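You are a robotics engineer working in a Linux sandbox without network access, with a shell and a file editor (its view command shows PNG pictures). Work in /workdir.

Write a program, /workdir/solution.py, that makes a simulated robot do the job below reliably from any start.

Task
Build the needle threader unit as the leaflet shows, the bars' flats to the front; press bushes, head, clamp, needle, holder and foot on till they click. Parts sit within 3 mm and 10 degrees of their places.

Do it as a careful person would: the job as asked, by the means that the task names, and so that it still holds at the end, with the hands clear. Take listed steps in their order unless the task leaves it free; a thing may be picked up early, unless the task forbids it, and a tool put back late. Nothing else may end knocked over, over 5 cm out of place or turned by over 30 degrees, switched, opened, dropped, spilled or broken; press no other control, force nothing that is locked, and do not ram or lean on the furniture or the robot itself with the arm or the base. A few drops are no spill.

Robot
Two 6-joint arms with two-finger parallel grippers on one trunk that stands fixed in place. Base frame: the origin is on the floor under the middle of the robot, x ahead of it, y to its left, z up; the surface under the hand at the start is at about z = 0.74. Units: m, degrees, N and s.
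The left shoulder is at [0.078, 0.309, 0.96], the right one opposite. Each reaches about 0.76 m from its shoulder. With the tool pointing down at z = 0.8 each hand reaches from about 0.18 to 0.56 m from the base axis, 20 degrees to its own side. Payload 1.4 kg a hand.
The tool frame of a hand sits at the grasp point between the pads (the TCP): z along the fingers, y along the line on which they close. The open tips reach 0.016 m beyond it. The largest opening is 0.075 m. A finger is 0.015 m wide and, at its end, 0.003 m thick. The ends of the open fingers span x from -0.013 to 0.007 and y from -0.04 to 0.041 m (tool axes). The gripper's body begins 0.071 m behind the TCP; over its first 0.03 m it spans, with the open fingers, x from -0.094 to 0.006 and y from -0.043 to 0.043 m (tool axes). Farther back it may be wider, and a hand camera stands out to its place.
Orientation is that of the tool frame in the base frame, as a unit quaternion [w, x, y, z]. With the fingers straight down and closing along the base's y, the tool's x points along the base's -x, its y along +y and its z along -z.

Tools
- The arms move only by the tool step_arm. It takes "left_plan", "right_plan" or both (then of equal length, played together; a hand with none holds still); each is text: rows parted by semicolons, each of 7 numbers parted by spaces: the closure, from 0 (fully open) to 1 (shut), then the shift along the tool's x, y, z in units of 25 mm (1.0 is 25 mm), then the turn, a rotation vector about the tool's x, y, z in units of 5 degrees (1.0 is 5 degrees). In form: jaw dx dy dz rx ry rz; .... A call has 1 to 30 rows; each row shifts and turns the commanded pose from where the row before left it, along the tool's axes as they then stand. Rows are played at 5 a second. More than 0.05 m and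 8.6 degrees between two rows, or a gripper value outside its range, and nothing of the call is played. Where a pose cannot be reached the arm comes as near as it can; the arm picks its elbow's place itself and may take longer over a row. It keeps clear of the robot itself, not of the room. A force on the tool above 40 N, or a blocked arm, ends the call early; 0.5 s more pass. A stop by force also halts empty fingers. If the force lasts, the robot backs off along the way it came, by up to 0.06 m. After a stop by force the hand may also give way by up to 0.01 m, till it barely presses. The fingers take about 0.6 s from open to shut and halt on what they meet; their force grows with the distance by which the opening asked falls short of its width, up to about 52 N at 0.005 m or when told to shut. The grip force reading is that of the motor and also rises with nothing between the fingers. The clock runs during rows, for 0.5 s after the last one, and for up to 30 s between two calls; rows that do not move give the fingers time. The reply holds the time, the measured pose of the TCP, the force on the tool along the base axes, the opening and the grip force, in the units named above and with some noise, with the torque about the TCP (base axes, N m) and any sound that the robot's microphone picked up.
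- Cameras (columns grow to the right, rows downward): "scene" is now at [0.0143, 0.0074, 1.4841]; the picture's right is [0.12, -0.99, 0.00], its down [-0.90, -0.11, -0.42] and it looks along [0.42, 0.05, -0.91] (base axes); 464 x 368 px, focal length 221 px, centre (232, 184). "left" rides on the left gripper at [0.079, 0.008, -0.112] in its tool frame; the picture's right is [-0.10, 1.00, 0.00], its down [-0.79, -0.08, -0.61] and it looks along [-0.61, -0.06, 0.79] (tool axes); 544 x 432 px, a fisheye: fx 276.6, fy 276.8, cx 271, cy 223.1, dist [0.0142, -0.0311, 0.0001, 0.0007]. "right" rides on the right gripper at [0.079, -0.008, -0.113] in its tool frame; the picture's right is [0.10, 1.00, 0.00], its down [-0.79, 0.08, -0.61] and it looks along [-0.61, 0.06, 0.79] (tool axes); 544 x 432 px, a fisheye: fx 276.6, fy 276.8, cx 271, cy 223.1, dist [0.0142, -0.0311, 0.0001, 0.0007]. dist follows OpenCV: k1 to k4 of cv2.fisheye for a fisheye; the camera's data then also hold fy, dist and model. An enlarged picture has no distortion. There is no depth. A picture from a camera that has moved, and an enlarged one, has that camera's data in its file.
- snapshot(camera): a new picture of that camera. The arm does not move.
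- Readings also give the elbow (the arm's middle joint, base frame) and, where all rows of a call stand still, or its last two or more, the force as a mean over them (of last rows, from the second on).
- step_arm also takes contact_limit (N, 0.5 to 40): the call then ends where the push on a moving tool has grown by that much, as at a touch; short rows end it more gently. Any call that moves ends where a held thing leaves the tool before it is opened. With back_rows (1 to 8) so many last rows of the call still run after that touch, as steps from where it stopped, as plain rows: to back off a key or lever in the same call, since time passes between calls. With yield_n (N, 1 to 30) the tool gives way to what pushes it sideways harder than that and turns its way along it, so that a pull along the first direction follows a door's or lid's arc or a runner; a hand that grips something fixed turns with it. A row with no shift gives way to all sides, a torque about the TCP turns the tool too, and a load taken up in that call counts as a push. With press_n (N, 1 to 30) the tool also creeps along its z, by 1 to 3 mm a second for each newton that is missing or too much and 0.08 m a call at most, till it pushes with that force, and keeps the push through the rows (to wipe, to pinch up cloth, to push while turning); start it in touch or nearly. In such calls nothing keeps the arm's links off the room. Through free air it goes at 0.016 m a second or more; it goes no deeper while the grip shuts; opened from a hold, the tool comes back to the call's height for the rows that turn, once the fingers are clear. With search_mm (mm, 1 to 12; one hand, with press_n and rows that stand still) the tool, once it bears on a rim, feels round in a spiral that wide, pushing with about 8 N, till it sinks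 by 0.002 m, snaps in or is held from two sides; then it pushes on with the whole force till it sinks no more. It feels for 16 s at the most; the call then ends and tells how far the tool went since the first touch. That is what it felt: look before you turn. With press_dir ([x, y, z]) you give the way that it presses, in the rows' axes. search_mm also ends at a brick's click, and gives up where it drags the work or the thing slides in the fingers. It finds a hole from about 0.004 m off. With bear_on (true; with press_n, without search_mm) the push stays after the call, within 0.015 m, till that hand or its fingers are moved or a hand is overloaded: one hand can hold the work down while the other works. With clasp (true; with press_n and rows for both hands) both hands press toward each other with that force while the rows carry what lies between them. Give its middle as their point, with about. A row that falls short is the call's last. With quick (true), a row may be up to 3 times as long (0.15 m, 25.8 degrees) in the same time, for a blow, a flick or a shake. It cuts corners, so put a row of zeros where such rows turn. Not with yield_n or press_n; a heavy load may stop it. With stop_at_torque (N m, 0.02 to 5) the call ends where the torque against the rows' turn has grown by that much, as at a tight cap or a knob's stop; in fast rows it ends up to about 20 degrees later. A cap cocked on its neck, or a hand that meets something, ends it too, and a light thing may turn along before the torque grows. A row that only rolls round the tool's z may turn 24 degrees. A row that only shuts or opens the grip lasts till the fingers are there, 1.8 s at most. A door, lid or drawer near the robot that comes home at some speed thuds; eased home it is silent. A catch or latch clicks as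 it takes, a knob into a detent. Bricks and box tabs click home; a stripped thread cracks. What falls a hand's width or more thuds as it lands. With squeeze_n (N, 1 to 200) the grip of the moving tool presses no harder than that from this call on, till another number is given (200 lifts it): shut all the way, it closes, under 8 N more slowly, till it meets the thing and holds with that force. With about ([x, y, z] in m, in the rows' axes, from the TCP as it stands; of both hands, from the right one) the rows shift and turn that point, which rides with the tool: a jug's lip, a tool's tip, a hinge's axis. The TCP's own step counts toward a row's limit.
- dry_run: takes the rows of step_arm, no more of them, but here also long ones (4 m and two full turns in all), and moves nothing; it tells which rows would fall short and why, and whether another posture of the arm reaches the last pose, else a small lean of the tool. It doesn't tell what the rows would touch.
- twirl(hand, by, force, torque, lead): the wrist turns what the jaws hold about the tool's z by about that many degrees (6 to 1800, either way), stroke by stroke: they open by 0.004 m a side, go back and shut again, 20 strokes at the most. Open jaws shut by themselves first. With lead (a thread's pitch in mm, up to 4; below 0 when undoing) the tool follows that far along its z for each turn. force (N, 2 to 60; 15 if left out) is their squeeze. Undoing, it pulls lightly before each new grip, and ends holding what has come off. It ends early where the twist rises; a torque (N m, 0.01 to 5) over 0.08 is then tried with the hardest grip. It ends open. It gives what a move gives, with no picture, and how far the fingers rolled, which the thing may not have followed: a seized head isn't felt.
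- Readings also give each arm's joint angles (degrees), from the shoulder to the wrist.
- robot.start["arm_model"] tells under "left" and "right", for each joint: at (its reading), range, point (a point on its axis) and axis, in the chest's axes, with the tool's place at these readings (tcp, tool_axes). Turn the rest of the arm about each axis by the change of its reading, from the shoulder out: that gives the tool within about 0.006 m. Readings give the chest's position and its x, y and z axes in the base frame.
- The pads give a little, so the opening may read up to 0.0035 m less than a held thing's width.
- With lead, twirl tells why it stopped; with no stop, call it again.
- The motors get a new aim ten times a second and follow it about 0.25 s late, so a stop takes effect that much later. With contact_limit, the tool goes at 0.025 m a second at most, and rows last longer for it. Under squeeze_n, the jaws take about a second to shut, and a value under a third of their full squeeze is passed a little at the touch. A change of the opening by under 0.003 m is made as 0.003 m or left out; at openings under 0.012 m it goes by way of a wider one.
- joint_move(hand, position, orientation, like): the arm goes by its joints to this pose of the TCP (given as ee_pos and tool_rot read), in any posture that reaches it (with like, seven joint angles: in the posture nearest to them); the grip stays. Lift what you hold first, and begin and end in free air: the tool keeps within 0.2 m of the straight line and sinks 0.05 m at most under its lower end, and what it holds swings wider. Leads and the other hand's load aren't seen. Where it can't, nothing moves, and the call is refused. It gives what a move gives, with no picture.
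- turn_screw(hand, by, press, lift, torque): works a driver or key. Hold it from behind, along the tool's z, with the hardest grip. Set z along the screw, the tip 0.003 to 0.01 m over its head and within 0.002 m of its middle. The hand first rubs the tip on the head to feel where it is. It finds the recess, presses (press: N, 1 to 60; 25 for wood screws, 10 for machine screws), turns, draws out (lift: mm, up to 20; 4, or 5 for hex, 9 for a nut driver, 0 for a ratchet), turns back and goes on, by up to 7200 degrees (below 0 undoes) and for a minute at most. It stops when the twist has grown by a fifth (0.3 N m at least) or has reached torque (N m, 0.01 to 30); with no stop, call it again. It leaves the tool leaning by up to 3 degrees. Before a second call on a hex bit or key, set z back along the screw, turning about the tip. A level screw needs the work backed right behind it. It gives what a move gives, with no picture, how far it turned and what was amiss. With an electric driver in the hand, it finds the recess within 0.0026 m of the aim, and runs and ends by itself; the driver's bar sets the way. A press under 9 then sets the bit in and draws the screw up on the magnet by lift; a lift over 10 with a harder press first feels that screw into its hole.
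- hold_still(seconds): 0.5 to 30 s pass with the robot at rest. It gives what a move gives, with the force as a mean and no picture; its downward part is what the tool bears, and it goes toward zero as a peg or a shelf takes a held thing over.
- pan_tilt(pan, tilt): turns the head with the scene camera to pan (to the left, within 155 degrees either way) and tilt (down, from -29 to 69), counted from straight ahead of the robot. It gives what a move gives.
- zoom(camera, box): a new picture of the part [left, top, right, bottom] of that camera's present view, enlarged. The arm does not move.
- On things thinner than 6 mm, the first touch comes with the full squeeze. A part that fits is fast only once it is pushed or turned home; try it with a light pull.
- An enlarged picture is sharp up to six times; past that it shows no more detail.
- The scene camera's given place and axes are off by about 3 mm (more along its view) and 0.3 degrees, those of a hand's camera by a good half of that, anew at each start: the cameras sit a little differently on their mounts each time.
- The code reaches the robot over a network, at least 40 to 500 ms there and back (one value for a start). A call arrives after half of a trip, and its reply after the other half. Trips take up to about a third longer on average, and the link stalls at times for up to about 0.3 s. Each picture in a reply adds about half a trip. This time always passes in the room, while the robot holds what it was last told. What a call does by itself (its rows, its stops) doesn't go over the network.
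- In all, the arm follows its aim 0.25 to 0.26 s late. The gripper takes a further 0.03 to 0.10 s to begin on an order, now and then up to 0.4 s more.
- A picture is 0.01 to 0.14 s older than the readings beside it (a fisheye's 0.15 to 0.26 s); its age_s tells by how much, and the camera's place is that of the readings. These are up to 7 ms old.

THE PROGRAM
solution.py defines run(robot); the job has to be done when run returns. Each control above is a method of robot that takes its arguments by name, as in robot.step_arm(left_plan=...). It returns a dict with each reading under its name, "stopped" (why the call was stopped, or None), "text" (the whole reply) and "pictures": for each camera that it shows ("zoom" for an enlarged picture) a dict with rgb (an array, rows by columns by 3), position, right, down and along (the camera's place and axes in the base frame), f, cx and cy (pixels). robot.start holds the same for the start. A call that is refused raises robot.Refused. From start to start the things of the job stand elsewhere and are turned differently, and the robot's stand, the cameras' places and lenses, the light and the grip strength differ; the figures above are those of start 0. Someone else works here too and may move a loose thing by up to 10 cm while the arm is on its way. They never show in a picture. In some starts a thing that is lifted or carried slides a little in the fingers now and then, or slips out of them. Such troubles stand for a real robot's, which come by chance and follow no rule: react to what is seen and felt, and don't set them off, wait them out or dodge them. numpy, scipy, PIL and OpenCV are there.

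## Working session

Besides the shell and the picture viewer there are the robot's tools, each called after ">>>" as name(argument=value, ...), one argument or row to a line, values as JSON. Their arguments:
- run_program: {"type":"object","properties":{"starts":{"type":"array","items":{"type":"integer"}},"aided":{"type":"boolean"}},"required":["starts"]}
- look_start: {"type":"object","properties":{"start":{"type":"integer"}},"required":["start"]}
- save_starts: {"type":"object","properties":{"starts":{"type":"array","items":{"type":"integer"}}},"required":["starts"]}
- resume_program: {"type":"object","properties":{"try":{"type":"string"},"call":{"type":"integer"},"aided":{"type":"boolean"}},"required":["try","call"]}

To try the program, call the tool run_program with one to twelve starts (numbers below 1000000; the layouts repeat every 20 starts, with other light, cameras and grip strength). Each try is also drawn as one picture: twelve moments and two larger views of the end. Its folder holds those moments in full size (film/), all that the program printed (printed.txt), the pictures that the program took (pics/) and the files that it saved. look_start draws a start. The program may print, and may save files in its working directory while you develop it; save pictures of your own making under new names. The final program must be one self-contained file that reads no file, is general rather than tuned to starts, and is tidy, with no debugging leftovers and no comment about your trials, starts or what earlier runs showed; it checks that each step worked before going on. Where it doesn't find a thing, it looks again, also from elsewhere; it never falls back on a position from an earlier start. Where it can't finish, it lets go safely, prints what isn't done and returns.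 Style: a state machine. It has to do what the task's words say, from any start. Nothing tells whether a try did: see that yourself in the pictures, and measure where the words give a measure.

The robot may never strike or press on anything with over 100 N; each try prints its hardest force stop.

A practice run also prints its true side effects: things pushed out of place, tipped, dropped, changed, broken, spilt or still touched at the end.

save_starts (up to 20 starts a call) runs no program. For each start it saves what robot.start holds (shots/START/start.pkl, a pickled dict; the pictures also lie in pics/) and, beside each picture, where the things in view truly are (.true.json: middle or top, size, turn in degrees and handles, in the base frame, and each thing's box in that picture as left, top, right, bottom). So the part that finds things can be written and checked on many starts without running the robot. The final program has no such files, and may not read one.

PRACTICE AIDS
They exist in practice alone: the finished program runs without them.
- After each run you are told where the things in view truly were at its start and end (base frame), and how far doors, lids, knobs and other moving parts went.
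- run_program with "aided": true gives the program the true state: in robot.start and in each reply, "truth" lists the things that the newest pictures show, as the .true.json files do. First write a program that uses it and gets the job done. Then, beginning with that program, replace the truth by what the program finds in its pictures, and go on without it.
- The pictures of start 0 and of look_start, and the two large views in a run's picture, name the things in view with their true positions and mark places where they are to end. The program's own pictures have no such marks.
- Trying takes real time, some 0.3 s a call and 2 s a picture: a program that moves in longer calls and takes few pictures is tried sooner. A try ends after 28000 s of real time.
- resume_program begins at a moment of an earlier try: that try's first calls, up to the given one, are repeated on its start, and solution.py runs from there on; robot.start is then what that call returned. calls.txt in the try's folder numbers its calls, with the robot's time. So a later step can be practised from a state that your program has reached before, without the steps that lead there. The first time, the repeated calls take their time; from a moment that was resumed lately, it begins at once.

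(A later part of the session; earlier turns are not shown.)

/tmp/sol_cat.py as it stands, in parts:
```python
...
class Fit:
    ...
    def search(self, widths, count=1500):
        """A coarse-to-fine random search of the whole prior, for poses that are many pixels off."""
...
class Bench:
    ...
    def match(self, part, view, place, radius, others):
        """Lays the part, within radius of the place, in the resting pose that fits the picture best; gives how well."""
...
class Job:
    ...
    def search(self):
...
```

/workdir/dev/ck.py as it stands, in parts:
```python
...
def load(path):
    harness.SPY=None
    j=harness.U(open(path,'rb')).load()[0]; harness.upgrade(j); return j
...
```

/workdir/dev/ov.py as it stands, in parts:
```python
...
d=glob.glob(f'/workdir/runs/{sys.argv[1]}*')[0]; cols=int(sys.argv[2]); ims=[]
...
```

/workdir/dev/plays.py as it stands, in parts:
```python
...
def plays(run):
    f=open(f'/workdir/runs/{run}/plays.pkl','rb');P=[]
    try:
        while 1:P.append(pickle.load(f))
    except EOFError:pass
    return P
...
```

```bash
cd /workdir; ls runs | tail -8; ls runs/028* | head -30; grep -n "needle " runs/028*104*/log.txt | grep -v "needle bar" | head -30
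```

```text
028_start104
028_start105
028_start107
028_start109
028_start110
028_start111
029_start105
030_start105
runs/028_start100:
calls.txt
cat.py
ck
film
film.png
log.txt
ov
pics
plays.pkl
printed.txt
raw.txt
solution.py

runs/028_start101:
calls.txt
cat.py
ck
film
film.png
log.txt
ov
pics
plays.pkl
printed.txt
raw.txt
solution.py

runs/028_start102:
calls.txt
20:  15   17.1       MOVED needle [-3.6  1.6  3.1] yaw 0/-0 tilt 0/0 [380. -30. 772.]
499: 363  548.6    fit Z all 0.80/427 part 0.75/308 left [-0.2, 0.3, 0.3, 0.0, 0.0, -0.1] needle ba [-0.0, -0.0, 0.0, 0.0, -0.0, -0.1]
505: 366  559.3    fit W all 0.60/1968 part 0.56/255 left [0.4, -0.7, -1.1, 0.1, -0.2, 0.1] needle ba [-0.1, 0.0, 0.0, -0.0, -0.3, -0.1] presser b [-0.0, 0.1, -1.0]
508: 367  559.3    fit Z all 0.67/1413 part 0.85/142 left [-0.3, -0.4, 0.3, -0.0, -0.1, -0.0] needle ba [-0.1, 0.0, -0.0, -0.0, -0.1, 0.1] presser b [-0.0, 0.0, 0.9]
521: 375  569.4    fit Z all 0.66/1394 part 0.81/141 left [0.6, -0.2, 0.3, 0.0, 0.1, 0.0] needle ba [-0.1, 0.0, -0.0, -0.1, -0.2, 0.1] presser b [-0.0, -0.1, -0.4]
528: 379  573.2    fit Z all 0.66/1348 part 0.79/141 left [-0.3, 1.9, 0.2, -0.1, -0.0, -0.2] needle ba [-0.1, 0.0, -0.1, 0.0, -0.1, 0.0] presser b [-0.1, 0.0, -0.1]
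539: 387  581.8    fit Z all 0.65/1417 part 0.77/140 left [0.2, -0.4, 0.2, 0.0, 0.0, 0.0] needle ba [-0.1, 0.0, -0.1, 0.0, -0.2, 0.1] presser b [-0.0, -0.1, -0.9]
547: 392  586.8    fit Z all 0.66/1370 part 0.82/143 left [-0.2, 0.5, -0.2, -0.0, -0.0, -0.1] needle ba [-0.1, -0.0, -0.1, -0.0, -0.1, 0.0] presser b [-0.0, 0.1, -0.6]
566: 406  617.0    fit Z all 0.75/1191 part 0.78/235 left [0.0, -0.3, 0.2, -0.0, 0.0, 0.0] needle ba [-0.0, -0.1, -0.1, -0.0, 0.0, 1.2] presser b [0.0, -0.0, 0.6]
573: 410  628.2    fit W all 0.57/1818 part 0.92/161 left [-0.7, -1.2, -0.9, 0.2, 0.0, -0.0] presser b [0.1, -0.0, 1.2] needle ba [0.1, -0.1, 0.1]
594: 422  650.7    fit W all 0.62/2176 part 0.86/187 left [0.9, -0.4, -0.3, 0.0, -0.2, 0.2] shaft [-0.0, -0.1, -0.0, -0.0, -0.0, -0.2] presser b [-0.1, 0.0, -1.3] needle ba [-0.1, 0.1, -0.3]
597: 423  650.7    fit Z all 0.74/1978 part 0.93/162 left [0.2, -0.5, 0.6, -0.1, 0.0, -0.0] shaft [-0.1, -0.2, -0.1, -0.1, -0.0, -0.1] presser b [-0.0, 0.0, 0.1] needle ba [0.0, -0.1, -0.5]
612: 433  663.0    fit Z all 0.73/1728 part 0.88/162 left [0.0, 0.9, 0.4, -0.1, -0.0, -0.1] shaft [-0.2, -0.2, -0.1, -0.1, -0.0, -0.1] presser b [-0.0, 0.0, -0.5] needle ba [0.0, -0.1, -0.3]
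632: 447  687.6    fit Z all 0.69/1607 part 0.65/226 left [-0.4, 0.5, 0.5, 0.0, 0.0, -0.0] shaft [-0.0, -0.0, 0.3, -0.1, -0.5, -1.4] presser b [0.0, 0.0, -0.2] needle ba [-0.1, -0.2, 0.1]
668: 472  732.1    fit W all 0.60/1525 part 0.18/306 left [-0.1, -0.9, -1.1, 0.2, 0.1, 0.1] presser s [-0.1, 0.0, -0.1, 0.1, -0.2, 0.0] presser b [-0.1, 0.0, -0.6] needle ba [0.1, 0.1, -0.3] shaft [-0.0, -0.1, 0.4]
671: 473  732.1    fit Z all 0.62/1518 part 0.32/257 left [0.4, -0.3, 0.3, -0.1, -0.0, -0.0] presser s [-0.0, -0.1, 0.1, 0.0, 0.3, -0.0] presser b [0.0, 0.0, 1.8] needle ba [-0.0, -0.0, 0.1] shaft [0.0, -0.0, 0.7]
679: 476  736.5    fit Z all 0.63/1585 part 0.34/257 left [-0.6, 1.4, 0.9, -0.1, -0.0, -0.1] presser s [0.1, -0.1, 0.0, 0.0, 0.2, -0.0] presser b [0.0, -0.0, 1.7] needle ba [0.0, -0.0, 0.6] shaft [0.0, -0.0, 0.6]
694: 488  749.7    fit Z all 0.63/1598 part 0.31/257 left [0.2, 0.4, 0.2, -0.0, 0.0, -0.0] presser s [0.1, -0.0, 0.0, 0.1, 0.3, 0.0] presser b [-0.0, -0.0, 0.7] needle ba [0.0, -0.0, 0.1] shaft [0.0, 0.0, 0.7]
711: 499  774.4    fit Z all 0.61/1547 part 0.38/137 left [-0.2, 0.3, 0.6, -0.1, -0.0, 0.0] presser s [-0.2, -0.2, 0.4, 0.4, 0.2, -0.0] presser b [0.0, 0.1, -0.1] needle ba [0.1, -0.2, -1.4] shaft [0.0, -0.2, 0.7]
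743: 518  811.2    fit W all 0.50/1918 part 0.18/185 left [1.6, -0.0, -1.9, -0.5, -0.2, -0.2] return sp [-0.0, 0.1, -0.0, -0.1, 0.0, -0.0] presser b [0.0, 0.2, 1.8] needle ba [-0.0, -0.1, 0.2] shaft [-0.2, 0.1, -0.3]
746: 519  811.2    fit Z all 0.57/2192 part 0.54/257 left [-0.2, -0.4, 0.9, -0.1, 0.1, 0.1] return sp [-0.1, 0.0, -0.1, 0.2, 0.4, -0.0] presser b [0.3, 0.1, 5.4] needle ba [0.0, -0.0, 0.3] shaft [-0.0, 0.0, -1.1]
754: 522  815.5    fit Z all 0.59/2182 part 0.59/292 left [-0.8, -0.5, 1.3, 0.1, -0.0, 0.1] return sp [-0.1, 0.0, -0.0, 0.2, 0.3, -0.0] presser b [0.5, 0.2, 5.6] needle ba [0.1, -0.1, -1.0] shaft [-0.1, 0.0, -1.2]
761: 526  819.4    fit Z all 0.58/2183 part 0.52/292 left [0.7, 0.6, -0.9, -0.1, -0.0, -0.1] return sp [-0.1, 0.0, -0.1, 0.2, 0.3, -0.0] presser b [0.5, 0.1, 5.3] needle ba [0.2, 0.0, -1.3] shaft [-0.2, 0.0, -1.5]
781: 540  842.5    fit Z all 0.59/2170 part 0.38/164 left [-0.1, -0.1, 0.6, 0.0, -0.0, 0.1] return sp [-0.1, -0.4, -2.9, 0.0, 0.7, 0.2] presser b [0.5, 0.2, 3.4] needle ba [-0.1, -0.0, -1.6] shaft [-0.1, -0.6, -1.8]
788: 545  857.4    fit W all 0.63/2170 part 0.63/61 left [0.1, 0.4, -0.2, -0.0, -0.0, 0.3] presser b [-1.8, -0.4, -1.8] needle ba [-0.1, -0.1, 0.2] shaft [-0.1, -0.0, 2.0]
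823: 565  887.1    fit W all 0.56/2045 part 0.42/69 left [0.2, -0.9, -0.7, 0.2, 0.0, 0.1] oil ring [-0.0, 0.0, -0.1, 0.0, -0.1, 0.0] presser b [0.1, -0.1, 1.3] needle ba [-0.0, -0.0, 0.2] shaft [-0.1, -0.0, 1.2]
828: 566  887.1    fit Z all 0.61/1863 part 0.46/73 left [0.3, -0.2, 0.0, -0.0, -0.0, -0.0] oil ring [0.2, 0.2, 0.1, -0.1, -0.1, -0.0] presser b [0.0, 0.2, 1.3] needle ba [0.0, -0.0, -0.1] shaft [0.1, -0.5, 1.3]
838: 571  893.8    fit Z all 0.58/1907 part 0.50/80 left [0.2, 0.4, 0.4, -0.0, -0.0, -0.0] oil ring [0.1, 0.1, 0.1, -0.2, -0.2, 0.0] presser b [0.0, 0.1, 0.3] needle ba [0.0, -0.1, -0.4] shaft [0.1, -0.5, 1.6]
853: 580  911.2    fit Z all 0.56/2229 part 0.70/97 left [0.2, 0.3, 0.1, 0.0, 0.0, 0.2] oil ring [0.2, 0.3, -0.1, -0.5, -0.3, -0.3] presser b [-0.0, 0.4, 3.9] needle ba [-0.0, 0.1, -0.5] shaft [0.0, -0.5, 1.5]
860: 584  920.5    fit W all 0.59/2428 part 0.68/157 left [-0.9, -0.8, -0.2, 0.1, -0.1, -0.2] presser b [-0.0, -0.0, 0.1] needle ba [0.1, -0.2, -1.3] shaft [0.1, -0.1, -1.5]
```

```bash
cd /workdir; cat dev/sl.py dev/summ.py dev/ov.py dev/setup.py dev/plantest.py dev/ld.py
```

```text
#!/usr/bin/env python3
# short log: sl.py run [from call] [to call] [pattern to drop]
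import sys,re,glob
f=glob.glob(f'/workdir/runs/{sys.argv[1]}*/log.txt')[0]; a=int(sys.argv[2]) if len(sys.argv)>2 else 0; b=int(sys.argv[3]) if len(sys.argv)>3 else 9999
drop=sys.argv[4] if len(sys.argv)>4 else None; n=0
for l in open(f):
    m=re.match(r' *(\d+) +[\d.]+ ',l)
    if m: n=int(m.group(1))
    if a<=n<=b and not (drop and re.search(drop,l)):
        l=re.sub(r'sig \[[^]]*\] ','',l); l=re.sub(r'\S+ joints allow[^|]*\| ','',l); l=re.sub(r' +',' ',l.replace(', ',' ').replace('[ ','[')); print(l.strip()[:210])
#!/usr/bin/env python3
# one line per part: hand, calls, nudges, states of note, true error at align and after release
import sys,re,glob
short=len(sys.argv)>2
for f in sorted(glob.glob(f'/workdir/runs/{sys.argv[1]}*/log.txt')):
    rows=[]; cur=None; state=''; real=''
    for l in open(f):
        if l.startswith('# real'): real=l.split()[-1]
        m=re.match(r' *(\d+) +[\d.]+ +(.*)',l)
        if not m:
            if 'Error' in l and cur: cur['notes'].append(l.strip()[:60])
            continue
        n,t=int(m.group(1)),m.group(2); w=t.split()[0]
        if w=='CHOOSE' or cur is None: cur=dict(n=n,name='-',hand='',nud=0,notes=[],tr='',end=n,low=1); rows.append(cur)
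        cur['end']=n
        if w.isupper() and w not in('MOVED','TROUBLE','LOST'): state=w
        if w=='APPROACH':
            g=re.match(r'APPROACH (.*) (left|right) \((\S+), (\S+)\) \((\S+), (\S+)\)',t); cur['name']=g.group(1); cur['hand']+=f'{g.group(2)[0]}{g.group(3)}>{g.group(5)}/{g.group(6)} '
        elif w=='nudge': cur['nud']+=1
        elif w in('BACK_OFF','RECOVER','FINISH','REGRIP','SET_DOWN','LOST','GIVE_UP','TURN_OVER','WATCH') or w=='SEARCH' and len(rows)>2: cur['notes'].append(f'{w.lower()}@{n}')
        elif w=='TROUBLE': cur['notes'].append('T:'+t[8:50])
        elif w=='wiggle': cur['notes'].append('w')
        elif w=='!!' and 'heard' in t: cur['notes'].append('<'+t.split('heard:')[1].split('|')[0].strip()[:14]+'>')
        elif w=='!!' and 'out of reach' in t: cur['notes'].append(f'OOR@{n}')
        elif w in('true','MOVED') and state in('CARRY','ALIGN') and cur['name'] in t: cur['tr']=re.sub(r' +',' ',re.search(r'\[.*?\]',t).group(0))
    print(f.split('/')[3],'calls',rows[-1]['end'],'real',real)
    for r in rows[1:]:
        plain=[x for x in r['notes'] if x not in('w','<snap>')]
        if not short or plain or r['end']-r['n']>75: print(f"  {r['n']:4d} {r['name'][:12]:12s} {r['hand']} c{r['end']-r['n']} n{r['nud']} {'' if short else r['tr']} {' '.join(r['notes'])}"[:260])
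#!/usr/bin/env python3
# ov.py run cols n1 n2 ...   (r prefix: raw picture)
import sys,glob,cv2,numpy as np
d=glob.glob(f'/workdir/runs/{sys.argv[1]}*')[0]; cols=int(sys.argv[2]); ims=[]
for n in sys.argv[3:]:
    f=sorted(glob.glob(d+'/ov/*.jpg'),key=lambda p:abs(int(p[-8:-4])-int(n)))[0]
    im=cv2.imread(f)[::-1,::-1].copy(); cv2.putText(im,f[-8:-4],(3,16),0,0.55,(255,0,255),2); ims.append(im)
H=max(i.shape[0] for i in ims);W=max(i.shape[1] for i in ims)
M=np.zeros((H*((len(ims)+cols-1)//cols),W*cols,3),np.uint8)
for k,i in enumerate(ims): M[(k//cols)*H:(k//cols)*H+i.shape[0],(k%cols)*W:(k%cols)*W+i.shape[1]]=i
cv2.imwrite('/tmp/a.png',M)
import sys; sys.path.insert(0,'/workdir/dev')
from ld import *
from ck import worst
class R: pass
def setup(no,upto=0):
    r=R(); r.start=pickle.load(open(f'/workdir/shots/{no}/start.pkl','rb'))
    th=json.load(open(f'/workdir/shots/{no}/pics/000_scene.true.json'))['things']
    b=Bench(r); H=[Hand(r,'left'),Hand(r,'right')]
    sh=[t for t in th if t['name']=='threader shaft'][0]
    b.board.local=pose(np.r_[np.array(sh['centre'][:2])*1000-[70,135],753])
    bs=[t for t in th if t['name']=='bronze bush']
    for p,t in zip(b.parts,bs):
        p.parent=None; p.local=pose(np.r_[np.array(t['centre'][:2])*1000,t['foot_top_z'][0]*1000+.2]); p.known=True
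    for p in b.parts[:upto]: p.parent=b.frame; p.local=p.seat; p.done=True; p.known=True
    return b,H
import sys; sys.path.insert(0,'/workdir/dev')
from ld import *
class R: pass
import re
for no in map(int,sys.argv[1:]):
    r=R(); r.start=pickle.load(open(f'shots/{no}/start.pkl','rb'))
    th=json.load(open(f'shots/{no}/pics/000_scene.true.json'))['things']
    b=Bench(r); H=[Hand(r,'left'),Hand(r,'right')]
    sh=[t for t in th if t['name']=='threader shaft'][0]
    b.board.local=pose(np.r_[np.array(sh['centre'][:2])*1000-[70,135],753])
    bs=[t for t in th if t['name']=='bronze bush']
    for p,t in zip(b.parts,bs):
        p.parent=None; p.local=pose(np.r_[np.array(t['centre'][:2])*1000,t['foot_top_z'][0]*1000+.2]); p.known=True
    print('\nlayout',no,b.board.local[:3,3],[p.local[:3,3] for p in b.parts[:2]])
    for p in b.parts:
        t0=time.time(); pl=plan_transfer(b,H,p)
        if pl is None: print(' ',p.name,'NONE',end=';')
        else:
            a,c=pl; f=lambda T:(round(np.degrees(np.arctan2(-T[0,1],T[1,1]))),round(np.degrees(np.arccos(-T[2,2]))))
            print(' ',''.join(w[:2] for w in p.name.split()),a.hand.name[0],f'{f(a.tool)[0]}>{f(c.tool)[0]}/{f(a.tool)[1]}','e%.0f,%.0f c%.0f'%(*[a.hand.errors.joints_for(s.tool)[2]/DEG for s in pl],a.cost+c.cost),end=';')
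        p.parent=b.frame; p.local=p.seat; p.done=True
import glob,pickle,json,time,sys
from PIL import Image, ImageDraw
SRC=''.join(open(f).read() for f in sorted(glob.glob('/workdir/src/s[0-9]*.py')))
open('/tmp/sol_cat.py','w').write(SRC)
exec(compile(SRC,'/tmp/sol_cat.py','exec'))
np.set_printoptions(precision=2,suppress=True,linewidth=200)
def overlay(view,bodies,obst=None,scale=1,dot=0,col=None,gain=1):
    im=cv2.resize(np.clip(view.rgb*float(gain),0,255).astype(np.uint8),None,fx=scale,fy=scale,interpolation=cv2.INTER_CUBIC)
    s=view.samples(bodies,bodies if obst is None else obst)
    if len(s['owner']):
        u=view.project(s['points'])
        pl,st=view.edges_across(*view.linearise(s['points'],s['along'],[],[])[:2],4)
        hit=(st*(np.abs(pl)<1.25)).sum(1)>0.3
        for p,h in zip(u*scale-0.5,hit):
            c=col or ((0,255,0) if h else (255,0,0))
            if dot: cv2.circle(im,(int(p[0]*16),int(p[1]*16)),int(dot*16),c,-1,cv2.LINE_AA,4)
            else: im[int(round(p[1])),int(round(p[0]))]=c
    return im
def tile(ims,cols,path,labels=None):
    H=max(i.shape[0] for i in ims);W=max(i.shape[1] for i in ims)
    M=np.zeros((H*((len(ims)+cols-1)//cols),W*cols,3),np.uint8)
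    for k,i in enumerate(ims):
        y,x=(k//cols)*H,(k%cols)*W; M[y:y+i.shape[0],x:x+i.shape[1]]=i
        cv2.putText(M,str(labels[k] if labels else k),(x+3,y+14),0,0.5,(255,0,255),1,cv2.LINE_AA)
    Image.fromarray(M).save(path)
def kit_bodies(place,shapes=None):
    S=shapes or make_shapes(); kit=Body('kit',pose(place))
    return kit,[Body(n,pose(HOMES.get(n,(0,0,0))),kit,s) for n,s in S.items() if n in HOMES or n in('mat','frame','stands')]
def group_views(g,sel=None):
    C=camera_pose(g['pics'][0][1]); tool=Body('h',C@pose((0,0,130))); cam=Body('c',pose((0,0,-130)),tool); tool.cov=spread(6,3.5)
    return tool,cam,[View(c,cam,inverse(C)@camera_pose(c)) for n,c in g['pics']]
def tri(obs):
    A=0;b=0
    for v,u in obs:
        d=v.rays(np.array([u],float))[0]; M=np.eye(3)-np.outer(d,d); A=A+M; b=b+M@v.world()[:3,3]
    X=np.linalg.solve(A,b); return X,max(np.linalg.norm(v.project(X)-u) for v,u in obs)
def tool_pose(st,side):
    q=st[side+'_tool_rot']; return pose(np.array(st[side+'_ee_pos'])*1000,Rotation.from_quat([*q[1:],q[0]]).as_matrix())
```

```bash
cd /workdir; python3 dev/summ.py 028_start104; n=$(grep -n "APPROACH needle [lr]" runs/028_start104/log.txt | head -1); echo $n
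```

```text
028_start104 calls 875 real 1707
    28 rear bush    l-45>-15/20  c58 n17 [-3.1 1.9 3.1] w <snap>
    86 front bush   l0>-15/20  c40 n8 [-4. 2.4 2.7] <snap>
   126 presser bar  r32>32/45  c213 n129 [-3.5 3.2 4.7] w w w back_off@199 w w w back_off@223 w w w back_off@237 w w w w back_off@267 <pop> <snap>
   339 needle bar   l-16>-16/40  c67 n31 [-3.8 1.7 3.7] w
   406 shaft        l-8>-8/35  c41 n15 [-5. 2.2 3.5] 
   447 presser spri l-45>0/35  c52 n23 [-3.8 2.3 3. ] 
   499 return sprin l0>-90/35  c41 n15 [-3.5 2.2 3.1] 
   540 oil ring     l-30>15/40  c40 n13 [-3.9 1.8 3.1] 
   580 lever        l0>0/35  c31 n8 [-4. 1.9 3. ] 
   611 presser coll l-45>-15/40  c50 n23 [-4.5 2.3 3.1] 
   661 stop collar  l0>-45/25  c43 n17 [-3.6 1.6 3.2] 
   704 head         l-90>-90/25  c52 n14 [-4.2 1.9 3.4] w w w w w <snap>
   756 clamp        l0>0/25  c51 n20 [-3.2 1.8 3. ] w <snap>
   807 needle       l-24>-24/25 l-24>-24/25 l-8>-8/25  c68 n27  T:the fingers closed to 0.0 mm recover@819 T:the fingers closed to 0.0 mm recover@857 search@865 finish@875
1224: 807 1272.0 APPROACH needle left (-24, 25) (-24, 25) at [384. -32. 750.]
```

```bash
cd /workdir; python3 dev/sl.py 028_start104 807 822 'nudge'; python3 dev/ov.py 028_start104 2 815 818; grep -n "fingers closed\|LIFT needle gap" runs/028*/log.txt | head -20
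```

```text
807 1272.0 fit Z all 0.51/2132 part 0.71/175 left [0.1 0.3 0.6 -0.1 0.0 -0.1] clamp [-0.0 -0.0 0.3 0.2 0.6 0.8] presser b [0.1 0.1 0.6] needle ba [0.1 0.0 -0.2] shaft [0.0 -0.3 -4.9]
807 1272.0 true clamp [-4. 2.1 2.9] yaw 1/-0 tilt 0/1
# real 1597
807 1272.0 CHOOSE clamp
# real 1597
807 1272.0 PLAN needle
807 1272.0 APPROACH needle left (-24 25) (-24 25) at [384. -32. 750.]
811 1281.2 fit W all 0.57/2191 part 0.63/31 left [-0.3 0.7 0.5 -0.1 0.0 0.2] presser b [-0.0 0.1 -0.0] needle ba [-0.1 -0.0 1.0] shaft [-0.0 0.2 -0.1]
811 1281.2 true needle [-3.6 1.6 3.1] yaw 0/-0 tilt 0/0
812 1281.2 fit Z all 0.51/385 part 0.68/48 left [0.3 -0.1 0.0 0.0 -0.0 0.0]
812 1281.2 true needle [-3.6 1.6 3.1] yaw 0/-0 tilt 0/0
812 1281.2 GRASP needle
813 1284.4 slide 22 miss [-1.4 -0.22 -0.77 -0.02 -0.28 -0.16] F [0. -0.3 0.3] gap 16.0
813 1284.4 settle [-1.3 -0.2 -0.8 -0. -0.3 -0.2] 0 -> [-1.3 -0.2 -0.8 -0. -0.3 -0.2]
814 1287.1 slide 14 miss [-2.14 0.39 -0.63 0.12 0.14 -0.12] F [-0.1 -0.3 -1. ] gap 16.0
815 1288.2 settle [-2.2 0.4 -0.6 0.1 0.1 -0.1] 1 -> [-0.7 0.6 -0.5 0. -0. -0.1]
816 1288.2 fit Z all 0.64/273 part 0.69/61 left [0.2 0.1 -0.0 -0.1 0.1 0.0]
816 1288.2 true needle [-3.6 1.6 3.1] yaw 0/-0 tilt 0/0
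818 1290.8 settle [-0.4 0.6 -0.7 -0. -0.1 -0. ] 2 -> [0.4 -0.2 -0.4 -0.4 -0.1 -0.3]
819 1293.0 TROUBLE the fingers closed to 0.0 mm
# real 1615
819 1293.0 RECOVER needle
822 1298.4 slide 35 miss [-5.33 1.97 18.4 0.03 0.32 -0.95] F [5.7 -3.9 -9.5] gap 16.0
# real 1627
822 1298.4 PLAN needle
822 1298.4 APPROACH needle left (-24 25) (-24 25) at [384. -32. 750.]
runs/028_start101/log.txt:1045: 658 1096.2 LIFT needle gap 0.8 off [-117.97 -123.   -158.1 ] tilt [-0.03  0.  ] yaw 0.0 hold [-0.22  0.27 -1.75 -0.5   0.08 -0.31]
runs/028_start104/log.txt:1240: 819 1293.0    TROUBLE the fingers closed to 0.0 mm
runs/028_start104/log.txt:1303: 857 1339.7    TROUBLE the fingers closed to 0.0 mm
runs/028_start110/log.txt:1228: 788 1366.2 LIFT needle gap 0.3 off [-118.  -123.  -158.1] tilt [ 0. -0.] yaw -0.0 hold [ 0.34 -0.31 -0.15  0.6   0.31  0.43]
```

View /tmp/a.png

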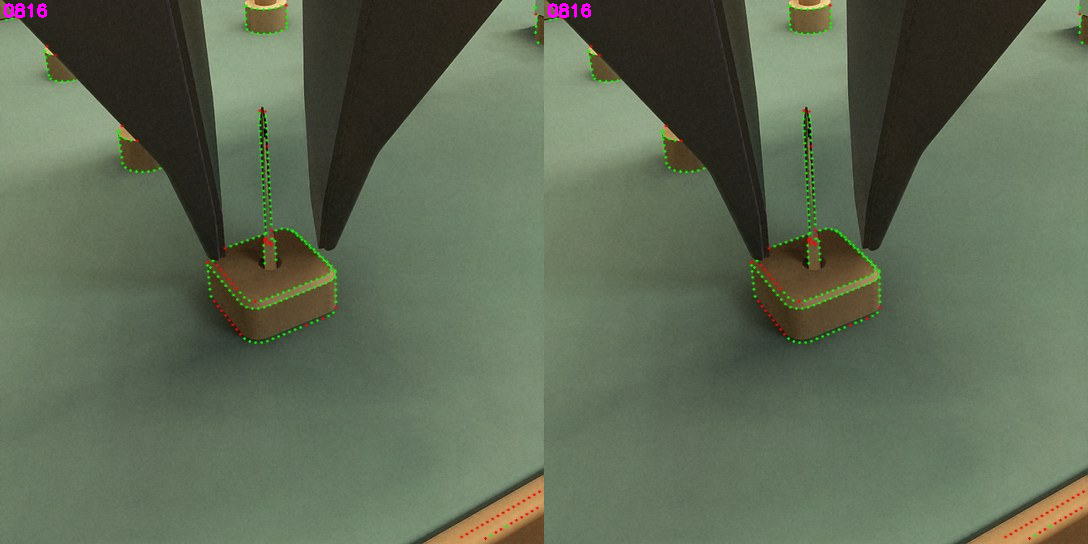

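```bash
cd /workdir; for s in 101 104 110; do grep -o "LIFT [a-z ]* gap [0-9.]*" runs/028_start$s/log.txt | sed 's/LIFT //; s/ gap//' | tr '\n' ';'; echo; done; grep -A1 -E "^(819|820|821|822|823|824) " runs/028_start104/raw.txt | cut -c1-330; python3 dev/sl.py 028_start104 822 875 'nudge|true|# real' | head -50
```

```text
rear bush 14.9;front bush 14.6;presser bar 5.9;needle bar 5.9;shaft 3.8;presser spring 11.9;return spring 8.9;oil ring 13.2;lever 41.6;presser collar 13.2;stop collar 10.0;head 7.6;clamp 25.1;needle 0.8;holder 11.3;foot 14.9;
rear bush 14.5;front bush 14.7;presser bar 6.0;needle bar 6.0;shaft 3.5;presser spring 12.0;return spring 9.0;oil ring 13.2;lever 41.8;presser collar 13.0;stop collar 10.0;head 7.5;clamp 25.0;
rear bush 14.6;front bush 15.0;presser bar 6.1;needle bar 5.8;shaft 3.7;presser spring 11.9;return spring 8.8;oil ring 13.3;lever 41.8;presser collar 13.3;stop collar 9.9;head 7.8;clamp 25.2;needle 0.3;holder 11.6;foot 15.0;
819 step_arm 00 0.00000 0.00000 0.00000; 1.00000 0.00000 0.00000 0.00000 0.00000 0.00000 0.00000; 1.00000 0.00000 0.00000 0.00000 0.00000 0.00000 0.00000', 'squeeze_n': 200}
   left joints allow a turn about the tool's z of: [140.0, -90.0]
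820 hold_still {'seconds': 0.5}
   
821 step_arm 0000 0.00000 0.00000 0.00000 0.00000 0.00000; 0.78667 0.00000 0.00000 0.00000 0.00000 0.00000 0.00000; 0.78667 0.00000 0.00000 0.00000 0.00000 0.00000 0.00000'}
   left joints allow a turn about the tool's z of: [140.0, -90.0]
822 step_arm 0000 0.00000 0.00000 0.00000 0.00000 0.00000; 0.78667 0.00000 0.00000 0.00000 0.00000 0.00000 0.00000; 0.78667 0.00494 0.00071 0.31165 0.10536 0.06854 0.07974'}
   left joints allow a turn about the tool's z of: [150.0, -90.0]
823 joint_move 250832283)], 'orientation': [np.float64(0.23416873932123897), np.float64(0.2037470745015878), np.float64(0.9481910525190258), np.float64(-0.06771897134192166)]}
   
824 step_arm 0000 0.00000 0.00000 0.00000 0.00000 0.00000; 0.78667 0.00000 0.00000 0.00000 0.00000 0.00000 0.00000; 0.78667 0.00000 0.00000 0.00000 0.00000 0.00000 0.00000'}
   left joints allow a turn about the tool's z of: [150.0, -90.0]
822 1298.4 slide 35 miss [-5.33 1.97 18.4 0.03 0.32 -0.95] F [5.7 -3.9 -9.5] gap 16.0
822 1298.4 PLAN needle
822 1298.4 APPROACH needle left (-24 25) (-24 25) at [384. -32. 750.]
826 1303.0 fit W all 0.12/2103 part 0.70/16 left [-3.9 -0.5 1.5 0.9 0.0 0.7] presser b [-0.9 -0.4 -0.0] needle ba [0.7 0.1 1.6] shaft [-0.5 -0.2 0.7]
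826 1303.0 MOVED rear bush [-17.9 6.9 3.6] yaw -34/30 tilt 0/0 [503. 98. 849.]
826 1303.0 MOVED front bush [1.1 6.9 3.6] yaw -34/-14 tilt 0/0 [503. 98. 849.]
826 1303.0 MOVED presser bar [-16.8 5.3 2.9] yaw -1/-0 tilt 0/1 [504. 98. 861.]
826 1303.0 MOVED needle bar [-17.6 8.9 2.9] yaw -3/1 tilt 0/1 [485. 99. 844.]
826 1303.0 MOVED shaft [-16. 7.2 3.3] yaw -3/1 tilt 0/1 [480. 127. 838.]
826 1303.0 MOVED presser spring [-16.2 5.1 3.1] yaw 28/44 tilt 0/1 [504. 98. 874.]
826 1303.0 MOVED return spring [-16.6 7. 3.1] yaw 268/-88 tilt 0/0 [479. 127. 860.]
826 1303.0 MOVED oil ring [-18.1 9.2 3.6] yaw 41/46 tilt 0/1 [484. 99. 861.]
826 1303.0 MOVED lever [-14.1 7.1 3.3] yaw -2/6 tilt 2/1 [480. 142. 876.]
826 1303.0 MOVED presser collar [-16.1 4.8 3.1] yaw 6/29 tilt 0/1 [504. 98. 895.]
826 1303.0 MOVED stop collar [-16.5 6.8 3.1] yaw -47/-43 tilt 2/0 [479. 127. 883.]
826 1303.0 MOVED head [-16.3 6. 2.1] yaw -3/5 tilt 0/1 [484. 123. 893.]
826 1303.0 MOVED clamp [-18.4 8.8 3.2] yaw -2/2 tilt 0/1 [484. 92. 910.]
826 1303.0 MOVED needle [-22.6 13.6 3.1] yaw -2/-0 tilt 4/0 [361. -18. 772.]
826 1303.0 MOVED foot [-27.9 10.7 2.5] yaw -2/-0 tilt 0/0 [410. -151. 765.]
827 1303.0 fit Z all 0.02/364 part 0.36/6 left [0.7 -1.0 -0.1 0.1 0.1 0.2]
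827 1303.0 GRASP needle
828 1305.8 slide 19 miss [7.87 6.74 -2.9 0.87 -1.08 1.49] F [-1.5 0. 1.2] gap 16.0
842 1322.2 settle [8.2 7. -2.9 0.9 -1.1 1.5] 14 -> [7. 7.1 -0.1 0.8 -1.1 0.9]
843 1325.1 slide 19 miss [-2.36 -2.11 0.46 -0.2 0.19 0.09] F [-0.2 1.1 0.5] gap 16.0
847 1329.8 settle [-2.4 -2.2 0.5 -0.2 0.2 0.1] 4 -> [-0.2 0.5 0.2 -0.2 0.3 -0. ]
848 1329.8 fit Z all 0.08/292 part 0.25/62 left [-0.3 -1.3 -0.4 -0.0 -0.1 -0.1]
848 1329.8 MOVED holder [-24.8 10.8 3.2] yaw -2/-0 tilt 0/0 [417. -86. 771.]
851 1333.6 settle [0.2 2.2 -0.5 -0.1 0.3 -0. ] 3 -> [0.1 0.5 0.1 -0.3 0.2 0.6]
852 1333.6 fit Z all 0.06/292 part 0.22/61 left [0.1 -0.4 -0.3 -0.0 -0.0 0.1]
855 1337.3 settle [0.9 1.3 -0.5 -0.4 0.2 0.7] 3 -> [0.7 -0.5 0.1 0.1 -0.5 0.5]
856 1337.3 fit Z all 0.05/270 part 0.18/61 left [-0.2 0.7 -0.0 -0.1 -0.0 0.0]
857 1339.7 TROUBLE the fingers closed to 0.0 mm
857 1339.7 RECOVER needle
860 1345.3 slide 35 miss [-1.16 -0.84 -9.33 0.33 0.75 -0.15] F [-1.1 0.4 0.9] gap 16.0
860 1345.3 PLAN needle
860 1345.3 APPROACH needle left (-8 25) (-8 25) at [384. -32. 750.]
864 1350.6 fit W all 0.27/1791 part -0.17/31 left [-6.8 -0.8 1.9 0.3 -0.1 0.1] presser b [0.0 0.0 0.4] needle ba [-0.3 -0.1 -0.1] shaft [-0.5 -0.2 -0.5]
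864 1350.6 MOVED presser spring [-16.9 7.1 3.1] yaw 28/45 tilt 0/0 [504. 98. 874.]
864 1350.6 MOVED presser collar [-17. 7.1 3.1] yaw 6/30 tilt 0/0 [504. 98. 895.]
864 1350.6 MOVED clamp [-17.5 6. 3.1] yaw -2/-0 tilt 0/0 [484. 92. 910.]
865 1350.6 fit Z all 0.05/410 part -0.00/48 left [-0.0 -0.7 -0.4 0.1 -0.0 0.0]
865 1350.6 SEARCH needle
875 1361.8 PLAN needle
875 1361.8 FINISH needle
```

```bash
cd /workdir; ls runs/028_start104/film; sed -n 812,830p runs/028_start104/calls.txt | cut -c1-200; python3 dev/ov.py 028_start104 3 827 848 856; python3 - <<'E'
import pickle,numpy as np
np.set_printoptions(precision=2,suppress=True,linewidth=200)
f=open('runs/028_start104/plays.pkl','rb')
while True:
    try: d=pickle.load(f)
    except EOFError: break
    if 814<=d['n']<=825: print(d['n'],d['by'],'q0',np.degrees(d['q0']),'q',np.degrees(d['q']),'aim',np.degrees(d['aims'][-1]),d['F'])
E
```

```text
00_0s.png
01_46s.png
02_83s.png
03_137s.png
04_219s.png
05_340s.png
06_471s.png
07_651s.png
08_810s.png
09_1006s.png
10_1179s.png
11_1362s.png
812 1281.6 s zoom
813 1284.4 s step_arm
814 1287.1 s step_arm
815 1288.2 s step_arm
816 1288.3 s zoom
817 1289.6 s step_arm
818 1290.8 s step_arm
819 1293.0 s step_arm
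820 1294.0 s hold_still
821 1295.4 s step_arm
822 1298.4 s step_arm
823 1300.0 s joint_move
824 1301.2 s step_arm
825 1303.0 s step_arm
826 1303.0 s snapshot
827 1303.2 s zoom
828 1305.8 s step_arm
829 1307.0 s step_arm
830 1308.1 s step_arm
814 slide q0 [-49.44  36.62 101.19  16.39  79.85 -21.95] q [-48.9   39.4   98.87  15.41  79.87 -21.31] aim [-48.89  39.74  98.92  14.93  79.89 -21.08] [-0.1 -0.3 -1. ]
815 nudge q0 [-48.9   39.4   98.87  15.41  79.87 -21.31] q [-49.02  39.38  98.9   15.6   79.91 -21.41] aim [-48.9   39.4   98.87  15.77  80.23 -21.31] [ 0.4 -1.1 -0.5]
817 nudge q0 [-49.    39.38  98.81  15.71  80.06 -21.39] q [-49.16  39.39  98.85  15.92  79.98 -21.32] aim [-49.    39.38  98.81  15.93  80.06 -21.39] [ 0.1  0.  -0.3]
818 nudge q0 [-49.16  39.39  98.85  15.92  79.98 -21.32] q [-49.14  39.43  98.74  16.06  79.65 -21.68] aim [-49.16  39.39  98.85  15.92  79.62 -21.66] [-0.9 -0.2  0. ]
819 grip q0 [-49.14  39.43  98.74  16.06  79.65 -21.68] q [-49.12  39.17  98.86  16.05  79.59 -22.03] aim [-49.16  39.39  98.85  15.92  79.62 -21.66] [ 0.5  -0.39  2.67]
821 open_to q0 [-49.18  39.08  98.81  16.26  79.5  -21.93] q [-49.48  39.1   98.76  15.66  80.65 -22.07] aim [-49.16  39.39  98.85  15.92  79.62 -21.66] [-0.78 -0.58  3.15]
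822 slide q0 [-49.48  39.1   98.76  15.66  80.65 -22.07] q [-50.86  35.14 104.69  13.82  79.53 -24.14] aim [-51.28  31.46 105.01  17.3   79.67 -23.89] [ 5.7 -3.9 -9.5]
824 open_to q0 [-50.73  35.23 104.86  13.54  79.62 -24.04] q [-50.73  35.24 104.86  13.52  79.62 -24.04] aim [-50.86  35.14 104.69  13.82  79.53 -24.14] [ 0.3  -0.28 -0.31]
825 travel q0 [-50.73  35.24 104.86  13.52  79.62 -24.04] q [-51.    32.75 105.44  15.28  80.18 -23.49] aim [-50.55  31.16 105.57  17.16  79.09 -22.54] [ 0.4 -0.9 -0.7]
```

View /tmp/a.png

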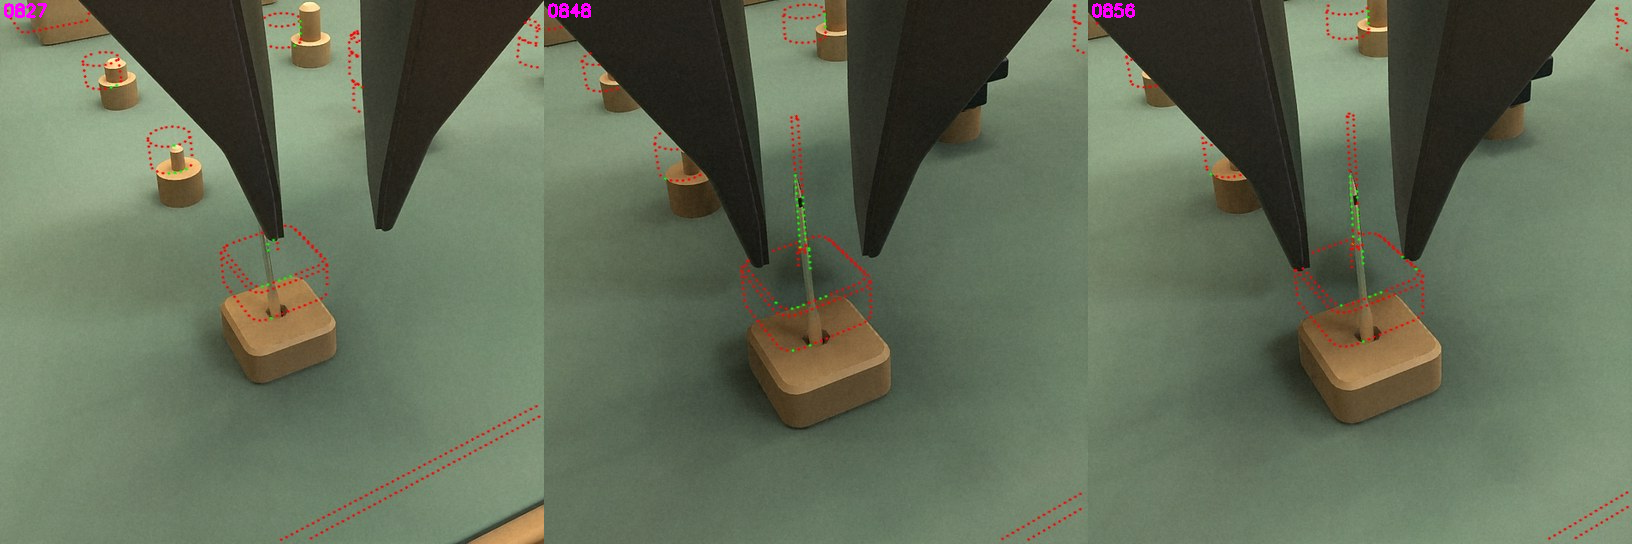

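```bash
cd /workdir; grep -h "!!" runs/02[5-9]*/log.txt runs/030*/log.txt | grep heard | awk '{print $4}' | sort | uniq -c; grep -h "!!" runs/0*/log.txt | grep -o "heard:[^|]*" | sort | uniq -c | sort -rn | head; python3 - <<'E'
import re,glob,collections,numpy as np
S=collections.defaultdict(list)
for f in glob.glob('runs/028*/log.txt'):
    st=nm=''
    for l in open(f):
        m=re.match(r' *\d+ +[\d.]+ ([A-Z_]+) ([a-z ]*?)( left| right| gap|$| $)',l.rstrip('\n'))
        if m: st,nm=m.group(1),m.group(2).strip()
        m=re.search(r'fit ([WZ]) all (\S+)/(\d+) part (\S+)/(\d+)',l)
        if m and float(m.group(2))>0.35:
            k={'APPROACH':'ap','GRASP':'gr','CARRY':'held','ALIGN':'held','BACK_OFF':'held','CHECK':'chk'}.get(st)
            if k and m.group(1)=='Z': S[nm,k].append((float(m.group(4)),int(m.group(5))))
for nm in dict.fromkeys(k[0] for k in S):
    print(f'{nm:15s}',*[f"{k} min {min(a)[0]:.2f} med {np.median([x[0] for x in a]):.2f} n{int(np.median([x[1] for x in a]))} |" for k in('ap','gr','held','chk') for a in [S[nm,k]] if a])
E
```

```text
     32 step_arm
     34 heard: snap
      6 heard: pop
      4 heard: snap 
      2 heard: pop 
rear bush       ap min 0.01 med 0.74 n149 | gr min 0.67 med 0.71 n162 | held min 0.62 med 0.74 n183 | chk min 0.78 med 0.79 n163 |
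front bush      ap min 0.17 med 0.23 n138 | gr min 0.67 med 0.71 n163 | held min 0.65 med 0.74 n176 | chk min 0.71 med 0.74 n159 |
presser bar     ap min 0.80 med 0.86 n264 | gr min 0.62 med 0.77 n268 | held min 0.41 med 0.86 n118 | chk min 0.83 med 0.83 n177 |
needle bar      ap min 0.79 med 0.82 n335 | gr min 0.67 med 0.73 n343 | held min 0.74 med 0.80 n141 | chk min 0.78 med 0.82 n233 |
shaft           ap min 0.45 med 0.47 n253 | gr min 0.42 med 0.45 n290 | held min 0.46 med 0.53 n165 | chk min 0.56 med 0.61 n225 |
presser spring  ap min 0.22 med 0.22 n436 | gr min 0.27 med 0.32 n508 | held min 0.24 med 0.31 n258 | chk min 0.36 med 0.37 n146 |
return spring   ap min 0.31 med 0.34 n258 | gr min 0.42 med 0.49 n301 | held min 0.49 med 0.54 n287 | chk min 0.28 med 0.34 n164 |
oil ring        ap min 0.77 med 0.77 n99 | gr min 0.49 med 0.69 n114 | held min 0.40 med 0.46 n78 | chk min 0.60 med 0.65 n98 |
lever           ap min 0.68 med 0.69 n241 | gr min 0.51 med 0.55 n291 | held min 0.59 med 0.63 n261 | chk min 0.50 med 0.51 n281 |
presser collar  ap min 0.71 med 0.73 n102 | gr min 0.75 med 0.79 n112 | held min 0.63 med 0.72 n50 | chk min 0.69 med 0.84 n75 |
stop collar     ap min 0.74 med 0.77 n86 | gr min 0.54 med 0.67 n102 | held min 0.60 med 0.66 n94 | chk min 0.56 med 0.57 n95 |
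head            ap min 0.50 med 0.52 n200 | gr min 0.42 med 0.50 n193 | held min 0.32 med 0.50 n175 | chk min 0.44 med 0.49 n242 |
clamp           ap min 0.60 med 0.64 n164 | gr min 0.64 med 0.70 n204 | held min 0.63 med 0.68 n181 | chk min 0.65 med 0.71 n179 |
needle          ap min 0.46 med 0.58 n48 | gr min -0.00 med 0.60 n59 | held min 0.23 med 0.46 n15 | chk min 0.47 med 0.50 n39 |
holder          ap min 0.67 med 0.69 n191 | gr min 0.60 med 0.69 n214 | held min 0.71 med 0.72 n137 | chk min 0.72 med 0.74 n145 |
foot            ap min 0.56 med 0.60 n161 | gr min 0.56 med 0.58 n182 | held min 0.60 med 0.67 n94 |
```

```bash
cd /workdir; for f in runs/028*/log.txt; do grep -A7 "APPROACH front bush" $f | grep "fit Z" | head -2 | cut -c1-150 | sed "s|^|${f:14:3} |"; done
```

```text
101  157  221.1    fit Z all 0.52/303 part 0.79/138 left [0.0, 0.1, 0.3, 0.0, 0.0, -0.0] front bus [0.2, 0.6, 0.2, -0.1, -0.1, 3.2]
102  213  295.1    fit Z all 0.45/344 part 0.24/138 left [-0.0, -0.2, 0.4, 0.0, 0.1, -0.0] front bus [2.2, -5.2, 0.7, -1.1, 4.6, 3.5]
102  227  314.3    fit Z all 0.44/356 part 0.24/137 left [-0.2, -0.2, 0.4, -0.0, 0.1, -0.0] front bus [2.4, -5.3, 0.8, -1.0, 4.2, -0.2]
104   91  137.5    fit Z all 0.54/709 part 0.77/141 left [0.0, -0.2, 0.5, 0.1, -0.0, 0.0] front bus [0.2, 0.3, 0.1, 0.0, 0.1, -2.6]
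110   86  142.1    fit Z all 0.34/525 part 0.00/153 left [-0.2, -0.4, 1.3, 0.1, -0.1, 0.1] front bus [2.3, 1.2, 0.0, -0.6, 0.1, -0.5]
110  100  159.6    fit Z all 0.49/237 part 0.79/144 left [0.1, 0.2, 0.2, -0.0, 0.0, -0.0] front bus [0.1, 0.3, 0.1, 0.1, 0.3, 0.8]
```

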